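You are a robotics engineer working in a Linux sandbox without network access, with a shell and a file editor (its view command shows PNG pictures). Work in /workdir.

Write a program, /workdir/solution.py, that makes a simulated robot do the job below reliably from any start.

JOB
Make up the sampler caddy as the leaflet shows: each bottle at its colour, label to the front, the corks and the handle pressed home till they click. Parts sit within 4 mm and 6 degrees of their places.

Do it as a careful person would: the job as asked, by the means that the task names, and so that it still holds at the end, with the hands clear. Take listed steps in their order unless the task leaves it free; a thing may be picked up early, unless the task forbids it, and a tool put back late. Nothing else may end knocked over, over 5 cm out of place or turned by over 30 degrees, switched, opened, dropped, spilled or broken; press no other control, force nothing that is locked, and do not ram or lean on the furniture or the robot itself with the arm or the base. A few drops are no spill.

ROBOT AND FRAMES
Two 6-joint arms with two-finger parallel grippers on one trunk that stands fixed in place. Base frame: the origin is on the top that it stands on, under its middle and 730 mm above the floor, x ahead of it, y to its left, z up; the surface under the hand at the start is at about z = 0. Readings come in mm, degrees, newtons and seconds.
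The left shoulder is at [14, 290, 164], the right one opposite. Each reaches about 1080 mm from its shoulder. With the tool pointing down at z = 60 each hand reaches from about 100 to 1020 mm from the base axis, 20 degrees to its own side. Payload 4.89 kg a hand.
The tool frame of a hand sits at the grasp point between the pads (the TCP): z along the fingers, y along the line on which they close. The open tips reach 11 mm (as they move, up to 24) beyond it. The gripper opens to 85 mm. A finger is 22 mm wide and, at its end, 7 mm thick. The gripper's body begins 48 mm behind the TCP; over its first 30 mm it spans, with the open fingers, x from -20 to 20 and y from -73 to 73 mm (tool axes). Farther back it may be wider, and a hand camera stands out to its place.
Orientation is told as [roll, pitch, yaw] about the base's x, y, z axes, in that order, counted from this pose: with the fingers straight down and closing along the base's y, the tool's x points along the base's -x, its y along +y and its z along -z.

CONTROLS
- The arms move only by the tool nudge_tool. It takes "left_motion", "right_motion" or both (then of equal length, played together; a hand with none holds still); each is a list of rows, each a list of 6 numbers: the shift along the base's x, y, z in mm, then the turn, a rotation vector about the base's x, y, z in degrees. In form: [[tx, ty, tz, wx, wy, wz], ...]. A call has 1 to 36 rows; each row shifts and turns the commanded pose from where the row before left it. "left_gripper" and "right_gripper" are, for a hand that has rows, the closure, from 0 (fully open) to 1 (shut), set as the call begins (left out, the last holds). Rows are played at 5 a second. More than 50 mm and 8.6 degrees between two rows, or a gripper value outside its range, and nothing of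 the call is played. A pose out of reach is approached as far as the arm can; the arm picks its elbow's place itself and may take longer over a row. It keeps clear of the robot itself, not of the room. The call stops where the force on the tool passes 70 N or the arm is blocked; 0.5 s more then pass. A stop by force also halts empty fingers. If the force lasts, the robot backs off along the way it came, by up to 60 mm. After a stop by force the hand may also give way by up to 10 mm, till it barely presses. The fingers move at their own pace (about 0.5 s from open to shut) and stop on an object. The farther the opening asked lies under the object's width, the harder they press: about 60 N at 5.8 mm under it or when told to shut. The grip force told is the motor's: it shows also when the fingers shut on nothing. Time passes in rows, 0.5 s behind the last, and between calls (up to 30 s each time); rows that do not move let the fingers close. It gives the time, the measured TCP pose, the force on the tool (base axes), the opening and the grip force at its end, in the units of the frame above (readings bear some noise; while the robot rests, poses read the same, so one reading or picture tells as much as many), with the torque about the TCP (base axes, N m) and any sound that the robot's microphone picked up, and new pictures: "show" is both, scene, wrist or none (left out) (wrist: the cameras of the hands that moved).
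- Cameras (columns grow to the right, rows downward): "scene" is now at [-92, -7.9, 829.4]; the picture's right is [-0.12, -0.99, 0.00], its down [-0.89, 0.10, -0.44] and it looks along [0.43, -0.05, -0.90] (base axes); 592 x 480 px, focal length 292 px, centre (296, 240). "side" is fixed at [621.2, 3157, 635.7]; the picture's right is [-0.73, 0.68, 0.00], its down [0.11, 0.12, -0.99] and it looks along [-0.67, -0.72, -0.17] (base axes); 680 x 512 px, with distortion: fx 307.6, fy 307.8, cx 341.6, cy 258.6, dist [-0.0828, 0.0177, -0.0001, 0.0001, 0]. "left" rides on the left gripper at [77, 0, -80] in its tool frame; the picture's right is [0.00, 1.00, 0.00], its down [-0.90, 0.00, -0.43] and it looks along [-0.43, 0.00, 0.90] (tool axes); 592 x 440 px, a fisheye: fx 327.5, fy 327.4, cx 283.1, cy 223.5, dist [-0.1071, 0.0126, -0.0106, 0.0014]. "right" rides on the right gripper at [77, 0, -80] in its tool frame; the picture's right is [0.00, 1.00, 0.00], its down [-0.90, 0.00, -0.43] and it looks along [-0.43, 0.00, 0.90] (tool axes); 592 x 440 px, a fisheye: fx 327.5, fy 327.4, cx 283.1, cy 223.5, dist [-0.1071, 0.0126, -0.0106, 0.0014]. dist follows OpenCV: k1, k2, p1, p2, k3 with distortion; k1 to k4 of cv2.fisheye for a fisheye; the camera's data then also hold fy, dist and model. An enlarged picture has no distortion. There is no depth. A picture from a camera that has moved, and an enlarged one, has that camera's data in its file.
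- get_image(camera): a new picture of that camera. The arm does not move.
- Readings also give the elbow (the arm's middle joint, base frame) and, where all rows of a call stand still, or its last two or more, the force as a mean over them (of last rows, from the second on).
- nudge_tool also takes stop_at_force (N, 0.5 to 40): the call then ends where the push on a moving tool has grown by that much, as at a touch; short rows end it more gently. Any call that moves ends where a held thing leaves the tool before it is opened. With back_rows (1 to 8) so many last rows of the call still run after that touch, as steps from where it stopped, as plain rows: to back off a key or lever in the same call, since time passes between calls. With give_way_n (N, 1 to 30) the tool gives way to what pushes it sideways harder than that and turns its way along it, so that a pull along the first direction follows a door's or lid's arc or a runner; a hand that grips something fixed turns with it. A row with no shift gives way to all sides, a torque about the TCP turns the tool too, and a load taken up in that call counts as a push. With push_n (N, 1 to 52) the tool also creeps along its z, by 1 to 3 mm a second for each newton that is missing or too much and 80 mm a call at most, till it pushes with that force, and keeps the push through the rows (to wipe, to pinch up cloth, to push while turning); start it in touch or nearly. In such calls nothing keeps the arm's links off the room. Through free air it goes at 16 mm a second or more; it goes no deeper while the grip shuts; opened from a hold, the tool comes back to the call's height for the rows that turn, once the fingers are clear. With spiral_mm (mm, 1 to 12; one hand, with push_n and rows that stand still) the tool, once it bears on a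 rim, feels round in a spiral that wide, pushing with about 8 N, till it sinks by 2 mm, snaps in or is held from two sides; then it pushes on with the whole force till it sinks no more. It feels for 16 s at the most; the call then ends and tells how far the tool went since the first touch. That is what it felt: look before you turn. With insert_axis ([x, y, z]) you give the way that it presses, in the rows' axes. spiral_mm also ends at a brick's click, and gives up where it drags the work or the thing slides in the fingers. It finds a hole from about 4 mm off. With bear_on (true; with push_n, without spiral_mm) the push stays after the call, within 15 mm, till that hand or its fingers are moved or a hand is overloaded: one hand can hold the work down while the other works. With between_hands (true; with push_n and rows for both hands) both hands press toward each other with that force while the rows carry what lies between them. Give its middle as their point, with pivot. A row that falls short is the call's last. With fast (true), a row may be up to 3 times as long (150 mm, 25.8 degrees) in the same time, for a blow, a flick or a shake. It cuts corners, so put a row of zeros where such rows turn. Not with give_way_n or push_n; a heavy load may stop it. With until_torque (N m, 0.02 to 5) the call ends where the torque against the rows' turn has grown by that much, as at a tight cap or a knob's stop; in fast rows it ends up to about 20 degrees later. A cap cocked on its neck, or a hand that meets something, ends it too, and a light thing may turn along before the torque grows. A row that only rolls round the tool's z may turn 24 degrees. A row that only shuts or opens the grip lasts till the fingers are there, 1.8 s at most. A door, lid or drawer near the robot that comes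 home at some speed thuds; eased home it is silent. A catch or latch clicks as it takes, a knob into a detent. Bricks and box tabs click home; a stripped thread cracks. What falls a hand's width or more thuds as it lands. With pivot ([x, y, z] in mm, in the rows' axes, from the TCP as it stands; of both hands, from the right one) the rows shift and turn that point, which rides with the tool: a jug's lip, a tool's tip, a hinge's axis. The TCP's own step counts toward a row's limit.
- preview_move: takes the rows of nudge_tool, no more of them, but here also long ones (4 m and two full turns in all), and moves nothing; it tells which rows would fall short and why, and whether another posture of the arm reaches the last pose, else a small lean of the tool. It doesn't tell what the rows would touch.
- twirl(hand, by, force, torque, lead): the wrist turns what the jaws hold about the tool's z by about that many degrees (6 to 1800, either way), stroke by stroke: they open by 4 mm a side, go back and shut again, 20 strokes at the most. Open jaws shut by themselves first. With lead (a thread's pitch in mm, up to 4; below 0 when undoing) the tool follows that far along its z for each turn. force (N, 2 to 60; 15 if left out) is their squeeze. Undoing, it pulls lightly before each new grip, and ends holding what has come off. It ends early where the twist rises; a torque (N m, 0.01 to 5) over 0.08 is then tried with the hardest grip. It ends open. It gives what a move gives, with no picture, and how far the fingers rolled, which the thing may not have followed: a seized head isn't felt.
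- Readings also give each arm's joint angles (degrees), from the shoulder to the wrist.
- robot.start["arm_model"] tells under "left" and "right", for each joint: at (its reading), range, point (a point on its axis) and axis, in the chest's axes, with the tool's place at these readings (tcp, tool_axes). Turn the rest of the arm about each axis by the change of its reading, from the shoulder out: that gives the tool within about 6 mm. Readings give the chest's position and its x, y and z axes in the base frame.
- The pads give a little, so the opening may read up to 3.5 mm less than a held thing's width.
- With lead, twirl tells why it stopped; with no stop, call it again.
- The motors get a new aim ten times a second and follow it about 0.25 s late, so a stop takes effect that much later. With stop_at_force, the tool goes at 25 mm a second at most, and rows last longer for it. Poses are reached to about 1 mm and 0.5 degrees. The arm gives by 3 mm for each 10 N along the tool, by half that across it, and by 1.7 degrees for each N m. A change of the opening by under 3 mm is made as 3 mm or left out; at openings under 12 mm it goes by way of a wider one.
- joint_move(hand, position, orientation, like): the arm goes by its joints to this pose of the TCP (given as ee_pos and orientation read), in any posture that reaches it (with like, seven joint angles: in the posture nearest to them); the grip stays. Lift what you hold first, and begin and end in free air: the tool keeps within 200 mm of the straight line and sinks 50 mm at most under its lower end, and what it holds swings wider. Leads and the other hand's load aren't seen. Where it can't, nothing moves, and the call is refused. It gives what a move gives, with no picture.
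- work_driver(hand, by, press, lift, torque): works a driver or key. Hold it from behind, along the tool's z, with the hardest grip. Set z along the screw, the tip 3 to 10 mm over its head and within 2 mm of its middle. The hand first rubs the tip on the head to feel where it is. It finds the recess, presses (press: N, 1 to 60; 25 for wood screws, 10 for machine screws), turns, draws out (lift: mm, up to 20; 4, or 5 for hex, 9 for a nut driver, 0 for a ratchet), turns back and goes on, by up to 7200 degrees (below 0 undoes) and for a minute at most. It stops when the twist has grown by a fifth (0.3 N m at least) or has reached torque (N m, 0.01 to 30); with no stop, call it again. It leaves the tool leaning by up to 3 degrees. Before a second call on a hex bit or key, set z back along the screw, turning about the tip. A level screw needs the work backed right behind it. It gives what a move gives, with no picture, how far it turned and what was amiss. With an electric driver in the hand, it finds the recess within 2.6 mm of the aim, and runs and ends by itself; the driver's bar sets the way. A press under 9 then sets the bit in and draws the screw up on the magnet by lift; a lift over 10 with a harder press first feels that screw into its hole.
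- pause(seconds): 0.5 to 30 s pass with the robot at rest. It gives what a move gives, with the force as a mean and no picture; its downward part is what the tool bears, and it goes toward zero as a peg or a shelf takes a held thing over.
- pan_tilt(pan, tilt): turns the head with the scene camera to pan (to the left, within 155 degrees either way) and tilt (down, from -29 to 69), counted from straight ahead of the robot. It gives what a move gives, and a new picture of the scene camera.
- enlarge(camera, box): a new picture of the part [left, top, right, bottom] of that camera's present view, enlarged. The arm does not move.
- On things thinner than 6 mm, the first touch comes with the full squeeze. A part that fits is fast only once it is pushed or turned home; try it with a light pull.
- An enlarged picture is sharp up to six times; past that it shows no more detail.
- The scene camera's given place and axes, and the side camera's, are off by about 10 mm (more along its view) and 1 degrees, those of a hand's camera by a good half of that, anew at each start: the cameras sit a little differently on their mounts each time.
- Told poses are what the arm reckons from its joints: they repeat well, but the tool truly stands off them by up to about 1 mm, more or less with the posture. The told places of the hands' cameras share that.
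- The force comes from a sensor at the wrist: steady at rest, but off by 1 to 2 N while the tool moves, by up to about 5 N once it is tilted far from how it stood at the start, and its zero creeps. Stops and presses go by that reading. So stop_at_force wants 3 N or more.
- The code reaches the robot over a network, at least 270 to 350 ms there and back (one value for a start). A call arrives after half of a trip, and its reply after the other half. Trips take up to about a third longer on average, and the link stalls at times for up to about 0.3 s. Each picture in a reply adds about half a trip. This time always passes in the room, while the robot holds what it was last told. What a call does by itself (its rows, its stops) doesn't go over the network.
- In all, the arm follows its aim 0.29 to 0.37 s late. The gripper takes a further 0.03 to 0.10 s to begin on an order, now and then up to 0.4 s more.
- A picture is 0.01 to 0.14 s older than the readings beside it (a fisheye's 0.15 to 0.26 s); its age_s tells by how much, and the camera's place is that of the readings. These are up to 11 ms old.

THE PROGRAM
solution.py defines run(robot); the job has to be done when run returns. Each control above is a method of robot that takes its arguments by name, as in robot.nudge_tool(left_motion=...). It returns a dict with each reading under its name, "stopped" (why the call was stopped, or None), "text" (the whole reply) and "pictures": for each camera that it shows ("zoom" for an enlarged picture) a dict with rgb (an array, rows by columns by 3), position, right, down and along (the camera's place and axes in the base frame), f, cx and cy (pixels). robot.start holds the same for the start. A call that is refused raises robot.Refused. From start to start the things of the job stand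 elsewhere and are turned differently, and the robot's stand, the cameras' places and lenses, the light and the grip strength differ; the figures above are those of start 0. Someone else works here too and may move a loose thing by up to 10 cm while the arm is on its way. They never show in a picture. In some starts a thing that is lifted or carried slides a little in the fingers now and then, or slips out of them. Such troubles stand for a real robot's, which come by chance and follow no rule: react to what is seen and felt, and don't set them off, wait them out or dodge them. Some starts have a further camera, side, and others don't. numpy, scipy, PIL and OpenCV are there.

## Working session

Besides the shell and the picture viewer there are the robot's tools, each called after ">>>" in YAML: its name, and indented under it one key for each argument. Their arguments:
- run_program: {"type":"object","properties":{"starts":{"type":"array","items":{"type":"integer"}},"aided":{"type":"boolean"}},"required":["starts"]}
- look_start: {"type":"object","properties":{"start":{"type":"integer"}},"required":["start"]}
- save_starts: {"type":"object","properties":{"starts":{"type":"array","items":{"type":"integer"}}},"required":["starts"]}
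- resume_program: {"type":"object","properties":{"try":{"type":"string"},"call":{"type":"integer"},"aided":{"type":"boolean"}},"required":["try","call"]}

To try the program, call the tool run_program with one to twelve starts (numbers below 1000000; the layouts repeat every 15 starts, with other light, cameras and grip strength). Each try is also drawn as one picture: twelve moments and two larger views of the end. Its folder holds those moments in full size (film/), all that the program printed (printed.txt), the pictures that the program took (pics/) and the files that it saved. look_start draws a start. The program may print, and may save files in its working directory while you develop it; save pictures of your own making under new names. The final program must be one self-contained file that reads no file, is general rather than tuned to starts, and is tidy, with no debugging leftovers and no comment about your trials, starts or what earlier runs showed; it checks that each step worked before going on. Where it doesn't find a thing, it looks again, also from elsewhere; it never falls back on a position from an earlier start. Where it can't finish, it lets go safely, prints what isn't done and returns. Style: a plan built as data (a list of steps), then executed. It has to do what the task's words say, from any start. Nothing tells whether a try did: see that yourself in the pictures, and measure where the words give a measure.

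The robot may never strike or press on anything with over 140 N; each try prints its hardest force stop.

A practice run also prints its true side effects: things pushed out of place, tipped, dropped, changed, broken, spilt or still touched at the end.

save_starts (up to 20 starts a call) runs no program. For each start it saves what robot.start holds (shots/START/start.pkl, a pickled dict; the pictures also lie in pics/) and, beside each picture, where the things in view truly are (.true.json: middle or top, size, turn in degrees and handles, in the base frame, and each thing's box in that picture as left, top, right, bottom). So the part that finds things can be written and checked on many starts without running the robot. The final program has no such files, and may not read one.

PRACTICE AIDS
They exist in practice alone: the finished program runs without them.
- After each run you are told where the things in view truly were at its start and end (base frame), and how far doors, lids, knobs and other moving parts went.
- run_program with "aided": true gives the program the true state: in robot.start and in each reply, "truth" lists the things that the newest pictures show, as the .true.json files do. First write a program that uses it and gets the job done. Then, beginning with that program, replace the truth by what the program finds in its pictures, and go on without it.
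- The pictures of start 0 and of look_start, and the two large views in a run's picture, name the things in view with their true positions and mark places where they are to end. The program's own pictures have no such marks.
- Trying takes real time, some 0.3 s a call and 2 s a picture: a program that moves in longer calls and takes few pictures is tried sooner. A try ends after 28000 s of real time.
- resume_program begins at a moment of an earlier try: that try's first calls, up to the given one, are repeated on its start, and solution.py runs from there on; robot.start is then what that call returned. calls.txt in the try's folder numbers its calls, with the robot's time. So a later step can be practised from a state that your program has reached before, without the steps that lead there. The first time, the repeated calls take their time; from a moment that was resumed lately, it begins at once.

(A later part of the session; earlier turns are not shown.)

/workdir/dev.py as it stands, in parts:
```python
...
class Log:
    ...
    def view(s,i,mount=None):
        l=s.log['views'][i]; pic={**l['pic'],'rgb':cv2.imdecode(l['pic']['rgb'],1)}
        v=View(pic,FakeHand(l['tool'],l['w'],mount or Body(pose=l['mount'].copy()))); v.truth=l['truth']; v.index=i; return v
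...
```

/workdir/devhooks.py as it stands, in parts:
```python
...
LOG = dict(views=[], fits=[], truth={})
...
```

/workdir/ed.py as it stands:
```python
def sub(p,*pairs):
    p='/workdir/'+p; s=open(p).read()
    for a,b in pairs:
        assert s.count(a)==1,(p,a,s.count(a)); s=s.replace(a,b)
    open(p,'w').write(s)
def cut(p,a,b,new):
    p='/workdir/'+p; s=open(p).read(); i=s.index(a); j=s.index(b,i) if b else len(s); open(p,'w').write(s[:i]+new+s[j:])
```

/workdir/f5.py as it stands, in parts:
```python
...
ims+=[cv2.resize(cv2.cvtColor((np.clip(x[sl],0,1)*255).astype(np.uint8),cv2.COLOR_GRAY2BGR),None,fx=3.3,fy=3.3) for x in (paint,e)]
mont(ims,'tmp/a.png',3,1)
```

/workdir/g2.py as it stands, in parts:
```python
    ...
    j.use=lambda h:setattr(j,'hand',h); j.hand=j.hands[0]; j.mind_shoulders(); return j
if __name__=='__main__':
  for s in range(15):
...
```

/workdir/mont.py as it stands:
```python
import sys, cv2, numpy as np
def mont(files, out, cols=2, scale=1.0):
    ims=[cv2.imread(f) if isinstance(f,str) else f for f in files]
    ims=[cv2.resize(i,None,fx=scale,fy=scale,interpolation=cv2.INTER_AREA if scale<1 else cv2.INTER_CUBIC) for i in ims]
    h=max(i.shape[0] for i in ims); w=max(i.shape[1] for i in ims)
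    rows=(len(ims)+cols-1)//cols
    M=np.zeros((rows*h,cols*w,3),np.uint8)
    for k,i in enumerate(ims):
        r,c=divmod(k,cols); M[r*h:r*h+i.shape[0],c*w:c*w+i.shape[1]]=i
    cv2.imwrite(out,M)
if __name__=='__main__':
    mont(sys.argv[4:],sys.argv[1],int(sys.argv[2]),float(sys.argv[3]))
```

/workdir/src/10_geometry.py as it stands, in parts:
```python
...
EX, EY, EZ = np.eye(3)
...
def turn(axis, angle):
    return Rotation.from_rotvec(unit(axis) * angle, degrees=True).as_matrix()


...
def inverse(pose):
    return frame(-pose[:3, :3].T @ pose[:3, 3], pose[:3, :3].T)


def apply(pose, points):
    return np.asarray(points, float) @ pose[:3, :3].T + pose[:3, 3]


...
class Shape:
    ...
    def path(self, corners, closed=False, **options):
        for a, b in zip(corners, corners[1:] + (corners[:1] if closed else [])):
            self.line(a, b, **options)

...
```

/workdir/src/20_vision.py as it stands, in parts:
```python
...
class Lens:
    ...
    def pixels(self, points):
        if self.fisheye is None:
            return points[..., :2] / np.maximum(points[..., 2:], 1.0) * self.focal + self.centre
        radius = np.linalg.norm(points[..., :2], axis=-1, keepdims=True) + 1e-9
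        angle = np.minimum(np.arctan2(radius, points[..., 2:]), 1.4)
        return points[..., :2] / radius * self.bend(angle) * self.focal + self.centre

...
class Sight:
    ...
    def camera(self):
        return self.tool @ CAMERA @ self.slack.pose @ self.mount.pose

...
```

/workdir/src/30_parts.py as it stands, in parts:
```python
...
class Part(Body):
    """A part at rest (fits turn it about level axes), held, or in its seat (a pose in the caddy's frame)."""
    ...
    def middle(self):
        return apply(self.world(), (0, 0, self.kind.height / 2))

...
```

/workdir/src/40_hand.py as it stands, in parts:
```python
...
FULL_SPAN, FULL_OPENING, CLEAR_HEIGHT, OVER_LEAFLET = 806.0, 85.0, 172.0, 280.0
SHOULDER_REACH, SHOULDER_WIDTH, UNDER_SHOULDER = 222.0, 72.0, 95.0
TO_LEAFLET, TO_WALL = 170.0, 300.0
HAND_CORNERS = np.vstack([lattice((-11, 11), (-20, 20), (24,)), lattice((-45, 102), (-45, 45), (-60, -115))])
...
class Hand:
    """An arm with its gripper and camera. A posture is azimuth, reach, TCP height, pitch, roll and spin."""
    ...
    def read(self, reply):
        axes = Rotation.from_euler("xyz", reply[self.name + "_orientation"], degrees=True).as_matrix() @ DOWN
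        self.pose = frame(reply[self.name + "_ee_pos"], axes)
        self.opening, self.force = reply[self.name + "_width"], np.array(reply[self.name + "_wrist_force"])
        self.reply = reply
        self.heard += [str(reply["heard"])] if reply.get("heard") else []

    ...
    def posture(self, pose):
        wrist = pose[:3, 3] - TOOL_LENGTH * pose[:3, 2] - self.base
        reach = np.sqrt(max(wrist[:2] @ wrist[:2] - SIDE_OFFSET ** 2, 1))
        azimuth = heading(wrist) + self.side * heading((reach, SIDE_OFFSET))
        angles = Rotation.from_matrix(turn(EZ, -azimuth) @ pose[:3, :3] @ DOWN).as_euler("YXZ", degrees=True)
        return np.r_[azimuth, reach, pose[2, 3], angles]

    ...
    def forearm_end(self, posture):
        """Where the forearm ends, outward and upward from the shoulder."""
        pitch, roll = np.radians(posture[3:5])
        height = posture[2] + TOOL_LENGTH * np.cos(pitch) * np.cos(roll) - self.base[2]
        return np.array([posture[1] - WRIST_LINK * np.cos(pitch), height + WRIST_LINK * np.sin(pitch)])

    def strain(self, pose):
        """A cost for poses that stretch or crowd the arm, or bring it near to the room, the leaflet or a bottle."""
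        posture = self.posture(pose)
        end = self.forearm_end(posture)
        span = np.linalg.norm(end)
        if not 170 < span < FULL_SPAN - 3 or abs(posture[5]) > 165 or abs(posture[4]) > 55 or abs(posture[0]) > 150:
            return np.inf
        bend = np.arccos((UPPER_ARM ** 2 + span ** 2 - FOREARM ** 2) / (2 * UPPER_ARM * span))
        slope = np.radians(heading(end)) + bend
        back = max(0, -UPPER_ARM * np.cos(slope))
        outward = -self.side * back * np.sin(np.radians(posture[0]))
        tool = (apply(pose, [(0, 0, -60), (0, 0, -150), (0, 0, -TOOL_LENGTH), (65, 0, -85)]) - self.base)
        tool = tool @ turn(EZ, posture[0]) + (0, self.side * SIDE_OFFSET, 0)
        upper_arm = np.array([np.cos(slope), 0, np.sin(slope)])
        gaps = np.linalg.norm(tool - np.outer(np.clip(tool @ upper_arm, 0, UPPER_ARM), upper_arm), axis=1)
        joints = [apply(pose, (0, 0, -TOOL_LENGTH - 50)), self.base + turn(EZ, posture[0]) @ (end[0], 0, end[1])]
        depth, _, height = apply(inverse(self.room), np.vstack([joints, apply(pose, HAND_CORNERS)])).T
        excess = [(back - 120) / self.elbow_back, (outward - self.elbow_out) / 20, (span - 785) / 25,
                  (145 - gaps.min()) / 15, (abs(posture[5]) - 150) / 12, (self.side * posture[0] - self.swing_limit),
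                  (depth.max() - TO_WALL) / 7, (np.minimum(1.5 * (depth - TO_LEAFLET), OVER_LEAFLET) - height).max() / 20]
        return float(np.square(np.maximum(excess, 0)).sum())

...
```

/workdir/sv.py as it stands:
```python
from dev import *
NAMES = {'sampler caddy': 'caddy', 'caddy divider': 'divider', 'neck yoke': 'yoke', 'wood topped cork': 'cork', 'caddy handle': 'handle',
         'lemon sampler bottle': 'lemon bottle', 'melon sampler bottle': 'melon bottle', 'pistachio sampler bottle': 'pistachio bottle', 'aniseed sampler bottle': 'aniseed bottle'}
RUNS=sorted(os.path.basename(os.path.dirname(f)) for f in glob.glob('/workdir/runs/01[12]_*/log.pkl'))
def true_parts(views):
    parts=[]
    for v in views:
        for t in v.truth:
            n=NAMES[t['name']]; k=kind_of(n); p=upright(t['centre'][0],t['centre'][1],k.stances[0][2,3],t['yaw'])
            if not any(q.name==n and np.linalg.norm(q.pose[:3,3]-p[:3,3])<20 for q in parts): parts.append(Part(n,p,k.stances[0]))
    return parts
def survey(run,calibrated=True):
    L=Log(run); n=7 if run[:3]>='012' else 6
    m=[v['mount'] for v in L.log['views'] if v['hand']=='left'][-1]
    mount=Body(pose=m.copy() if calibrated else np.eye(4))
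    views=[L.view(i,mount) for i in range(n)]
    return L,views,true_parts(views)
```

>>> run_program:
  starts: [33,35,36,38,40]
  aided: true

```text
start 33: the program ran to its end; ended at 1082 s after 476 calls; force stops 0; side effects: sa melon is still touched; picture: runs/014_start33/film.png
truly, at the start (base frame, mm): sampler caddy middle [360.0, -32.0, 56.0], turned -95.0 degrees; caddy divider middle [311.0, -291.0, 37.0], turned -76.0 degrees; caddy divider middle [326.0, -349.0, 37.0], turned -76.0 degrees; caddy divider middle [341.0, -407.0, 37.0], turned -76.0 degrees; lemon sampler bottle middle [276.0, 207.0, 76.0], turned -80.0 degrees; melon sampler bottle middle [257.0, 349.0, 76.0], turned -88.0 degrees; pistachio sampler bottle middle [285.0, 137.0, 76.0], turned -76.0 degrees; aniseed sampler bottle middle [266.0, 278.0, 76.0], turned -84.0 degrees; neck yoke middle [406.0, -328.0, 19.0], turned -76.0 degrees; wood topped cork middle [171.0, 195.0, 23.0], turned -82.0 degrees; wood topped cork middle [153.0, 330.0, 23.0], turned -82.0 degrees; wood topped cork middle [181.0, 128.0, 23.0], turned -82.0 degrees; wood topped cork middle [162.0, 262.0, 23.0], turned -82.0 degrees; caddy handle middle [486.0, -308.0, 61.0], turned -76.0 degrees; sampler leaflet middle [594.0, -43.0, 133.0], turned -74.0 degrees; yoke board middle [399.0, -330.0, 14.0], turned -76.0 degrees
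truly, at the end (base frame, mm): sampler caddy middle [301.0, -76.0, 56.0], turned -86.0 degrees; caddy divider middle [402.0, -194.0, 29.0], turned -76.0 degrees; caddy divider middle [361.0, -364.0, 23.0], turned 115.0 degrees; caddy divider middle [137.0, -298.0, 3.0], turned 93.0 degrees; lemon sampler bottle middle [277.0, 217.0, 76.0], turned -88.0 degrees; melon sampler bottle middle [190.0, 388.0, 57.0], turned -139.0 degrees; pistachio sampler bottle middle [369.0, 190.0, 23.0], turned 8.0 degrees; aniseed sampler bottle middle [145.0, -57.0, 20.0], turned 71.0 degrees; neck yoke middle [407.0, -328.0, 19.0], turned -76.0 degrees; wood topped cork middle [172.0, 195.0, 23.0], turned -88.0 degrees; wood topped cork middle [231.0, 109.0, 22.0], turned -69.0 degrees; wood topped cork middle [181.0, 128.0, 23.0], turned -61.0 degrees; wood topped cork middle [163.0, 263.0, 23.0], turned -89.0 degrees; caddy handle middle [486.0, -307.0, 61.0], turned -76.0 degrees
D divi far thud; D divi  thud; D divi far thud;    [457] right at [ 483.2 -454.5  242.3] off [  9.46 -22.16   0.39   2.66  -3.14   9.2 ] f [ 0.6 -0.8  0.2] w 85.2 stopped in row 26 (right hand): the arm was blocked (forearm on something outside); the commanded pose is now the measured one {'the right forearm leant on something, up to 22 N': '', 'stops so far': 1}
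F yoke mething outside); the commanded pose is now the measured one; D hand  ; D lemo  ; D pist  thud; D anis far ; D melo  ; D cork  thud; D cork  thud; D cork  ; D cork far thud;

start 35: the program ran to its end; ended at 816 s after 384 calls; force stops 0; side effects: none; picture: runs/014_start35/film.png
truly, at the start (base frame, mm): sampler caddy middle [338.0, -62.0, 56.0], turned -22.0 degrees; caddy divider middle [213.0, -220.0, 37.0], turned -102.0 degrees; caddy divider middle [201.0, -279.0, 37.0], turned -102.0 degrees; caddy divider middle [189.0, -337.0, 37.0], turned -102.0 degrees; lemon sampler bottle middle [374.0, 243.0, 76.0], turned -32.0 degrees; melon sampler bottle middle [431.0, 375.0, 76.0], turned -115.0 degrees; pistachio sampler bottle middle [360.0, 174.0, 76.0], turned -103.0 degrees; aniseed sampler bottle middle [408.0, 308.0, 76.0], turned -111.0 degrees; neck yoke middle [283.0, -295.0, 19.0], turned -102.0 degrees; wood topped cork middle [285.0, 277.0, 23.0], turned -109.0 degrees; wood topped cork middle [331.0, 406.0, 23.0], turned -109.0 degrees; wood topped cork middle [263.0, 213.0, 23.0], turned -109.0 degrees; wood topped cork middle [308.0, 342.0, 23.0], turned -109.0 degrees; caddy handle middle [363.0, -312.0, 61.0], turned -102.0 degrees; sampler leaflet middle [560.0, -165.0, 133.0], turned -103.0 degrees; lemon print tea towel middle [630.0, 331.0, 18.0], its own corners [[723.0, 332.0, 1.0], [615.0, 448.0, 1.0], [544.0, 206.0, 1.0], [763.0, 291.0, 1.0]], 31% lying open
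truly, at the end (base frame, mm): sampler caddy middle [334.0, -72.0, 56.0], turned -18.0 degrees; caddy divider middle [361.0, -80.0, 23.0], turned -108.0 degrees; caddy divider middle [198.0, -278.0, 38.0], turned -102.0 degrees; caddy divider middle [190.0, -333.0, 37.0], turned -102.0 degrees; lemon sampler bottle middle [372.0, 243.0, 76.0], turned -32.0 degrees; melon sampler bottle middle [355.0, 332.0, 31.0], turned -158.0 degrees; pistachio sampler bottle middle [360.0, 175.0, 76.0], turned -105.0 degrees; aniseed sampler bottle middle [343.0, 43.0, 20.0], turned 64.0 degrees; neck yoke middle [303.0, -210.0, 15.0], turned -102.0 degrees; wood topped cork middle [284.0, 278.0, 23.0], turned -91.0 degrees; wood topped cork middle [330.0, 404.0, 23.0], turned -95.0 degrees; wood topped cork middle [262.0, 213.0, 23.0], turned -101.0 degrees; wood topped cork middle [306.0, 341.0, 23.0], turned -109.0 degrees; caddy handle middle [362.0, -307.0, 71.0], turned -100.0 degrees
D divi  ; F divider the left hand cannot get there; D divi far thud; D yoke far thud; D hand  thud; D lemo  ; D pist  ; D anis far thud; D melo  ; D cork  ; D cork  thud; D cork  ; F cork the cork has something in the way;

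start 36: the program ran to its end; ended at 868 s after 391 calls; force stops 0; side effects: sa lemon was dropped, not set down; sa melon was dropped, not set down; sa handle was dropped, not set down; sa aniseed was dropped, not set down; picture: runs/014_start36/film.png
truly, at the start (base frame, mm): sampler caddy middle [287.0, -57.0, 56.0], turned 135.0 degrees; caddy divider middle [237.0, -312.0, 37.0], turned -75.0 degrees; caddy divider middle [252.0, -370.0, 37.0], turned -75.0 degrees; caddy divider middle [267.0, -428.0, 37.0], turned -75.0 degrees; lemon sampler bottle middle [191.0, 169.0, 76.0], turned -73.0 degrees; melon sampler bottle middle [169.0, 322.0, 76.0], turned 106.0 degrees; pistachio sampler bottle middle [224.0, 110.0, 76.0], turned -73.0 degrees; aniseed sampler bottle middle [172.0, 238.0, 76.0], turned -77.0 degrees; neck yoke middle [332.0, -349.0, 19.0], turned -75.0 degrees; wood topped cork middle [89.0, 144.0, 23.0], turned -75.0 degrees; wood topped cork middle [106.0, 78.0, 23.0], turned -75.0 degrees; wood topped cork middle [71.0, 210.0, 23.0], turned -75.0 degrees; caddy handle middle [412.0, -329.0, 61.0], turned -75.0 degrees; sampler leaflet middle [513.0, -60.0, 133.0], turned -71.0 degrees; lemon print tea towel middle [364.0, 353.0, 18.0], its own corners [[448.0, 395.0, 1.0], [299.0, 451.0, 1.0], [344.0, 203.0, 1.0], [502.0, 377.0, 1.0]], 31% lying open; yoke board middle [325.0, -351.0, 14.0], turned -75.0 degrees
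truly, at the end (base frame, mm): sampler caddy middle [285.0, -59.0, 56.0], turned 137.0 degrees; caddy divider middle [312.0, -305.0, 25.0], turned -35.0 degrees; caddy divider middle [416.0, -294.0, 11.0], turned 18.0 degrees; caddy divider middle [265.0, -424.0, 42.0], turned -75.0 degrees; lemon sampler bottle middle [340.0, 75.0, 20.0], turned -159.0 degrees; melon sampler bottle middle [290.0, 29.0, 22.0], turned -38.0 degrees; pistachio sampler bottle middle [205.0, 195.0, 28.0], turned 49.0 degrees; aniseed sampler bottle middle [116.0, 253.0, 31.0], turned -80.0 degrees; neck yoke middle [332.0, -348.0, 19.0], turned -77.0 degrees; wood topped cork middle [88.0, 144.0, 23.0], turned -67.0 degrees; wood topped cork middle [54.0, 276.0, 23.0], turned -75.0 degrees; wood topped cork middle [105.0, 78.0, 23.0], turned -78.0 degrees; wood topped cork middle [71.0, 209.0, 23.0], turned -77.0 degrees; caddy handle middle [412.0, -329.0, 61.0], turned -76.0 degrees
D divi  ;    [228] right at [ 315.8 -494.   243.4] off [ -4.27  -8.57 -29.11   6.26  -6.42   6.43] f [-0.3 -1.4 -0.8] w 85.0 stopped in row 20 (right hand): the arm was blocked (hand on something outside); the commanded pose is now the measured one {'the right wrist leant on something, up to 49 N': '', 'stops so far': 1}
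F divider mething outside); the commanded pose is now the measured one;    [233] right at [ 431.9 -253.   599.7] off [-0.04  0.25  0.3   0.3   0.03 -0.  ] f [-0.1 -0.3 -0.6] w 85.0  {'the right wrist leant on something, up to 17 N': '', 'stops so far': 1}
D divi  thud; D yoke  ; D hand  thud; D lemo far thud; F pistachio bottle the pistachio bottle is not where it was; D anis  ; D melo far thud; D cork  ; F cork the cork has something in the way; D cork  ; F cork the cork has something in the way;

start 38: the program ran to its end; ended at 895 s after 422 calls; force stops 0; side effects: sa melon is still touched; picture: runs/014_start38/film.png
truly, at the start (base frame, mm): sampler caddy middle [284.0, -93.0, 56.0], turned 167.0 degrees; caddy divider middle [234.0, -311.0, 37.0], turned -77.0 degrees; caddy divider middle [247.0, -370.0, 37.0], turned -77.0 degrees; caddy divider middle [260.0, -428.0, 37.0], turned -77.0 degrees; lemon sampler bottle middle [215.0, 163.0, 76.0], turned -80.0 degrees; melon sampler bottle middle [195.0, 304.0, 76.0], turned -88.0 degrees; pistachio sampler bottle middle [225.0, 92.0, 76.0], turned -76.0 degrees; aniseed sampler bottle middle [185.0, 233.0, 76.0], turned -56.0 degrees; neck yoke middle [328.0, -351.0, 19.0], turned -77.0 degrees; wood topped cork middle [111.0, 150.0, 23.0], turned -82.0 degrees; wood topped cork middle [92.0, 284.0, 23.0], turned -82.0 degrees; wood topped cork middle [120.0, 82.0, 23.0], turned -82.0 degrees; wood topped cork middle [101.0, 217.0, 23.0], turned -82.0 degrees; caddy handle middle [408.0, -333.0, 61.0], turned -77.0 degrees; sampler leaflet middle [518.0, -42.0, 133.0], turned -75.0 degrees; lemon print tea towel middle [377.0, 357.0, 18.0], its own corners [[462.0, 397.0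, 1.0], [314.0, 456.0, 1.0], [353.0, 207.0, 1.0], [515.0, 377.0, 1.0]], 31% lying open
truly, at the end (base frame, mm): sampler caddy middle [284.0, -93.0, 56.0], turned 168.0 degrees; caddy divider middle [242.0, -339.0, 23.0], turned 54.0 degrees; caddy divider middle [325.0, -336.0, 25.0], turned 89.0 degrees; caddy divider middle [193.0, -425.0, 7.0], turned -166.0 degrees; lemon sampler bottle middle [216.0, 158.0, 76.0], turned -81.0 degrees; melon sampler bottle middle [178.0, 376.0, 58.0], turned -64.0 degrees; pistachio sampler bottle middle [227.0, 91.0, 76.0], turned -77.0 degrees; aniseed sampler bottle middle [189.0, 231.0, 76.0], turned -55.0 degrees; neck yoke middle [328.0, -352.0, 19.0], turned -76.0 degrees; wood topped cork middle [111.0, 150.0, 23.0], turned -79.0 degrees; wood topped cork middle [395.0, -43.0, 15.0], turned 67.0 degrees; wood topped cork middle [121.0, 81.0, 23.0], turned -100.0 degrees; wood topped cork middle [229.0, -21.0, 15.0], turned -174.0 degrees; caddy handle middle [308.0, -95.0, 31.0], turned -96.0 degrees
D divi  thud; D divi  thud; D divi  ; F yoke the yoke was missed by the fingers; D hand far thud; D lemo  ; D pist  thud; D anis  ; F melon bottle the right hand did not get through: None; D cork  ; D cork  thud; D cork far thud; D cork far thud;

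start 40: the program ran to its end; ended at 891 s after 389 calls; force stops 0; side effects: sa handle was dropped, not set down; sa lemon was dropped, not set down; sa melon was dropped, not set down; picture: runs/014_start40/film.png
truly, at the start (base frame, mm): sampler caddy middle [369.0, -74.0, 56.0], turned -166.0 degrees; caddy divider middle [306.0, -310.0, 37.0], turned -85.0 degrees; caddy divider middle [312.0, -369.0, 37.0], turned -85.0 degrees; caddy divider middle [317.0, -429.0, 37.0], turned -85.0 degrees; lemon sampler bottle middle [332.0, 170.0, 76.0], turned -95.0 degrees; melon sampler bottle middle [350.0, 311.0, 76.0], turned -103.0 degrees; pistachio sampler bottle middle [323.0, 99.0, 76.0], turned -91.0 degrees; aniseed sampler bottle middle [341.0, 240.0, 76.0], turned -99.0 degrees; neck yoke middle [395.0, -362.0, 19.0], turned -85.0 degrees; wood topped cork middle [228.0, 185.0, 23.0], turned -97.0 degrees; wood topped cork middle [246.0, 320.0, 23.0], turned -97.0 degrees; wood topped cork middle [220.0, 117.0, 23.0], turned -97.0 degrees; wood topped cork middle [237.0, 252.0, 23.0], turned -97.0 degrees; caddy handle middle [476.0, -354.0, 61.0], turned -85.0 degrees; sampler leaflet middle [616.0, -89.0, 133.0], turned -81.0 degrees; lemon print tea towel middle [545.0, 339.0, 18.0], its own corners [[635.0, 366.0, 1.0], [497.0, 446.0, 1.0], [500.0, 194.0, 1.0], [685.0, 339.0, 1.0]], 31% lying open
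truly, at the end (base frame, mm): sampler caddy middle [369.0, -75.0, 56.0], turned -166.0 degrees; caddy divider middle [334.0, -307.0, 44.0], turned -92.0 degrees; caddy divider middle [173.0, -168.0, 24.0], turned -85.0 degrees; caddy divider middle [318.0, -433.0, 37.0], turned -85.0 degrees; lemon sampler bottle middle [331.0, 35.0, 20.0], turned 134.0 degrees; melon sampler bottle middle [348.0, 308.0, 76.0], turned -100.0 degrees; pistachio sampler bottle middle [302.0, 202.0, 28.0], turned 64.0 degrees; aniseed sampler bottle middle [342.0, 240.0, 76.0], turned -101.0 degrees; neck yoke middle [396.0, -362.0, 19.0], turned -87.0 degrees; wood topped cork middle [228.0, 185.0, 23.0], turned -103.0 degrees; wood topped cork middle [420.0, -57.0, 20.0], turned 110.0 degrees; wood topped cork middle [331.0, -23.0, 14.0], turned -102.0 degrees; wood topped cork middle [237.0, 251.0, 23.0], turned -111.0 degrees; caddy handle middle [476.0, -353.0, 61.0], turned -85.0 degrees
D divi  thud; D divi far thud;    [291] right at [ 370.4 -545.6  288.2] off [ -52.12 -105.17    3.59   11.98  -27.38   56.51] f [ 2.1  0.3 -0.5] w 85.2 stopped in row 27 (right hand): the arm was blocked (forearm on something outside); the commanded pose is now the measured one {'the right forearm leant on something, up to 39 N': '', 'hardest press of base, trunk or arm so far': '39 N', 'stops so far': 1}
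F divider mething outside); the commanded pose is now the measured one; D yoke  ; D hand  ; D lemo far thud; F pistachio bottle the pistachio bottle is not where it was; D anis  ; D melo  thud; D cork  thud; D cork  thud; D cork far thud; D cork far thud;
```

```bash
cd /workdir
python3 - <<'EOF'
from dev import *
for run in ('014_start33','014_start36','014_start40','014_start38'):
    L=Log(run); C=L.log['calls']; room=L.log['drops'][0]['room']
    class R: start=pickle.load(open('shots/0/start.pkl','rb'))
    h=Hand(R,'right'); yk=[p for n,p in L.log['drops'][0]['known'] if n=='yoke'][0]
    print(run,'yoke',apply(inverse(room),yk[:3,3]).round(),'base',apply(inverse(room),h.base).round())
    for k,c in enumerate(C):
        if 'blocked' in (c['stopped'] or ''):
            h.read(c); p=h.posture(h.pose); e=h.forearm_end(p)
            J=[apply(h.pose,(0,0,-242)),apply(h.pose,(0,0,-292)),h.base+turn(EZ,p[0])@(e[0],0,e[1]),h.base+turn(EZ,p[0])@(e[0],-50,e[1]),c['right_elbow']]
            print('  ',c['stopped'][-90:-50],p.round(),apply(inverse(room),J).round().tolist())
L=Log('014_start38'); C=L.log['calls']
for k,c in enumerate(C):
    if c['right_ee_pos'][2]<590 and c['clock']>500: print(c['clock'],c['right_ee_pos'],c['right_orientation'],c['stopped'],c['left_ee_pos'])
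    if k>330: break
EOF
```

```text
014_start33 yoke [  36. -359.   16.] base [-323. -358.  164.]
   arm was blocked (forearm on something ou [-29. 458. 242.  17.   9. 140.] [[101.0, -577.0, 471.0], [106.0, -593.0, 518.0], [-61.0, -608.0, 500.0], [-95.0, -644.0, 500.0], [-332.0, -339.0, 589.0]]
014_start36 yoke [  27. -351.   16.] base [-253. -340.  164.]
   he arm was blocked (hand on something ou [-50. 370. 243.  38.   3. -18.] [[16.0, -628.0, 434.0], [25.0, -657.0, 473.0], [-139.0, -608.0, 495.0], [-185.0, -627.0, 495.0], [-283.0, -253.0, 579.0]]
014_start40 yoke [  31. -354.   15.] base [-308. -369.  164.]
   arm was blocked (forearm on something ou [-46. 377. 288.  17.   1.  76.] [[23.0, -593.0, 519.0], [31.0, -606.0, 567.0], [-141.0, -596.0, 549.0], [-182.0, -625.0, 549.0], [-367.0, -276.0, 575.0]]
014_start38 yoke [  28. -343.   16.] base [-247. -343.  164.]
509.7 [184.8, 232.6, 195.6] [0.4, -0.1, 148.7] None [431.7, 252.6, 599.5]
511.1 [184.8, 232.6, 193.7] [0.4, -0.1, 148.7] None [431.7, 252.6, 599.5]
515.1 [184.7, 232.4, 139.0] [0.4, -0.1, 150.2] None [431.7, 252.6, 599.5]
516.6 [184.7, 232.3, 139.2] [0.5, -0.1, 150.2] None [431.7, 252.6, 599.6]
520.4 [184.6, 232.4, 221.6] [0.4, -0.1, 150.2] None [431.7, 252.6, 599.5]
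522.1 [185.6, 231.5, 222.3] [0.2, -0.8, 149.6] None [431.7, 252.6, 599.5]
523.4 [185.6, 231.5, 222.3] [0.2, -0.8, 149.6] None [431.7, 252.6, 599.5]
526.1 [185.6, 231.8, 251.5] [0.2, -0.8, 149.6] None [431.7, 252.6, 599.5]
527.9 [185.5, 231.9, 252.6] [0.2, -0.8, 149.6] None [431.7, 252.6, 599.5]
531.3 [203.3, 221.3, 231.6] [0.4, 9.8, 149.7] None [431.7, 252.6, 599.6]
540.5 [147.5, 167.8, 219.7] [0.3, -5.0, 60.2] None [431.7, 252.6, 599.5]
548.9 [166.3, 242.2, 231.4] [0.3, 10.2, -30.2] None [431.7, 252.6, 599.5]
557.9 [247.6, 268.6, 231.2] [0.3, -4.9, -150.2] None [431.7, 252.6, 599.5]
559.7 [247.6, 268.9, 218.8] [0.3, -4.9, -150.2] None [431.7, 252.6, 599.5]
565.8 [270.3, 82.9, 243.0] [-0.3, -20.0, 120.1] None [431.7, 252.5, 599.5]
571.0 [194.0, 304.3, 196.7] [0.2, -0.1, 139.6] None [431.7, 252.6, 599.5]
572.4 [194.2, 304.3, 193.7] [0.2, -0.1, 139.6] None [431.7, 252.6, 599.5]
576.6 [195.9, 304.0, 139.6] [0.3, -0.1, 141.5] None [431.7, 252.6, 599.5]
578.0 [195.8, 304.0, 139.9] [0.2, -0.1, 141.7] None [431.7, 252.6, 599.5]
582.5 [196.2, 303.9, 268.2] [0.3, -0.1, 141.7] None [431.7, 252.6, 599.5]
584.3 [196.4, 303.5, 268.2] [-0.4, -2.4, 141.1] None [431.7, 252.6, 599.5]
585.7 [196.4, 303.5, 268.2] [-0.4, -2.4, 141.1] None [431.7, 252.6, 599.6]
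588.5 [196.5, 303.6, 297.8] [-0.4, -2.4, 141.1] None [431.7, 252.6, 599.5]
590.3 [196.3, 303.7, 298.6] [-0.4, -2.4, 141.1] None [431.7, 252.6, 599.6]
594.5 [209.7, 296.3, 235.6] [-0.2, 7.9, 148.1] None [431.7, 252.6, 599.5]
```

```bash
cd /workdir && python3 - <<'EOF'
from ed import *
sub('src/40_hand.py',
('''        depth, _, height = apply(''','''        depth, leftward, height = apply('''),
('''(abs(posture[5]) - 150) / 12, (self.side * posture[0] - self.swing_limit),
                  (depth.max() - TO_WALL) / 7, (np.minimum(1.5 * (depth - TO_LEAFLET), OVER_LEAFLET) - height).max() / 20]
''','''(abs(posture[5]) - 150) / 12, self.side * posture[0] - self.swing_limit,
                  (depth.max() - TO_WALL) / 7, (-leftward.min() - TO_SIDE_WALL) / 7,
                  (np.minimum(1.5 * (depth - TO_LEAFLET), OVER_LEAFLET) - height).max() / 20]
'''),
('TO_LEAFLET, TO_WALL = 170.0, 300.0','TO_LEAFLET, TO_WALL, TO_SIDE_WALL = 170.0, 300.0, 555.0'))
EOF
cat > dr.py <<'EOF'
from sv import *
def drops():
    out=[]
    for f in sorted(glob.glob('/workdir/runs/014_*/log.pkl')):
        L=Log(os.path.basename(os.path.dirname(f))); prev=[]
        for k,d in enumerate(L.log['drops']):
            T=[]
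            for i in d['views']:
                for t in L.log['views'][i]['truth']:
                    if not any(u['name']==t['name'] and np.linalg.norm(np.subtract(u['centre'],t['centre']))<6 for u in T): T.append(t)
            known=[Part(n,p) for n,p in d['known']]
            c=[t for t in T if NAMES[t['name']]==d['name'] and not any(q.name==d['name'] and np.linalg.norm(q.middle()-t['centre'])<8 for q in known)]
            new=[t for t in c if not any(np.linalg.norm(np.subtract(t['centre'],u))<4 for u in prev)]
            prev+=[t['centre'] for t in c]
            out.append(dict(L=L,run=L.dir[-2:],k=k,d=d,true=new[0] if new else None,twins=c,known=known,name=d['name']))
    return out
if __name__=='__main__':
    D=drops()
    for n in ('divider','yoke','handle','bottle','cork'):
        print(n,' | '.join('%d: '%i+('none' if x['true'] is None else 'd%.0f z%.0f t%.0f'%(np.linalg.norm(x['d']['at'][:2,3]-x['true']['centre'][:2]),x['true']['centre'][2],x['true']['tilt'])) for i,x in enumerate(D) if n in x['name']))
    ims=[]
    for i,x in enumerate(D):
        if x['name']=='divider':
            v=x['L'].view(x['d']['views'][0]); im=cv2.cvtColor(v.rgb,cv2.COLOR_RGB2BGR)
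            if x['true']: cv2.circle(im,tuple(int(a) for a in v.lens.pixels(apply(inverse(v.camera()),x['true']['centre']))),4,(0,0,255),-1)
            cv2.putText(im,str(i),(5,30),0,1,(255,255,255),2); ims.append(im)
    mont(ims,'tmp/a.png',4,0.75)
EOF
python3 dr.py
```

```text
divider 0: d100 z29 t180 | 1: d41 z23 t90 | 2: d182 z3 t90 | 12: d5 z38 t74 | 13: d34 z23 t90 | 23: d186 z11 t90 | 24: d80 z25 t90 | 32: d31 z23 t90 | 33: d90 z25 t90 | 34: d79 z7 t99 | 43: d30 z44 t90 | 44: d180 z24 t90
yoke 14: d5 z15 t6 | 25: d1 z19 t0 | 45: d1 z19 t0
handle 3: d3 z61 t0 | 15: d8 z71 t8 | 26: d3 z61 t0 | 35: d37 z31 t56 | 46: d2 z61 t0
bottle 4: d6 z76 t0 | 5: d95 z23 t96 | 6: d150 z20 t90 | 7: d72 z58 t59 | 16: d1 z76 t0 | 17: d1 z76 t0 | 18: d84 z20 t90 | 19: d84 z31 t87 | 27: d102 z20 t90 | 28: d79 z40 t79 | 29: d118 z22 t96 | 36: d1 z76 t0 | 37: d0 z76 t0 | 38: d0 z76 t0 | 47: d89 z20 t90 | 48: d1 z76 t0 | 49: d2 z76 t0
cork 8: d4 z23 t0 | 9: d1 z23 t0 | 10: d2 z23 t0 | 11: d1 z22 t0 | 20: d2 z23 t0 | 21: d2 z23 t0 | 22: d3 z23 t0 | 30: d3 z23 t0 | 31: d1 z23 t0 | 39: d3 z23 t0 | 40: d1 z23 t0 | 41: d13 z12 t60 | 42: d129 z15 t90 | 50: d3 z23 t0 | 51: d2 z23 t0 | 52: d57 z20 t60 | 53: d1 z14 t0
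```

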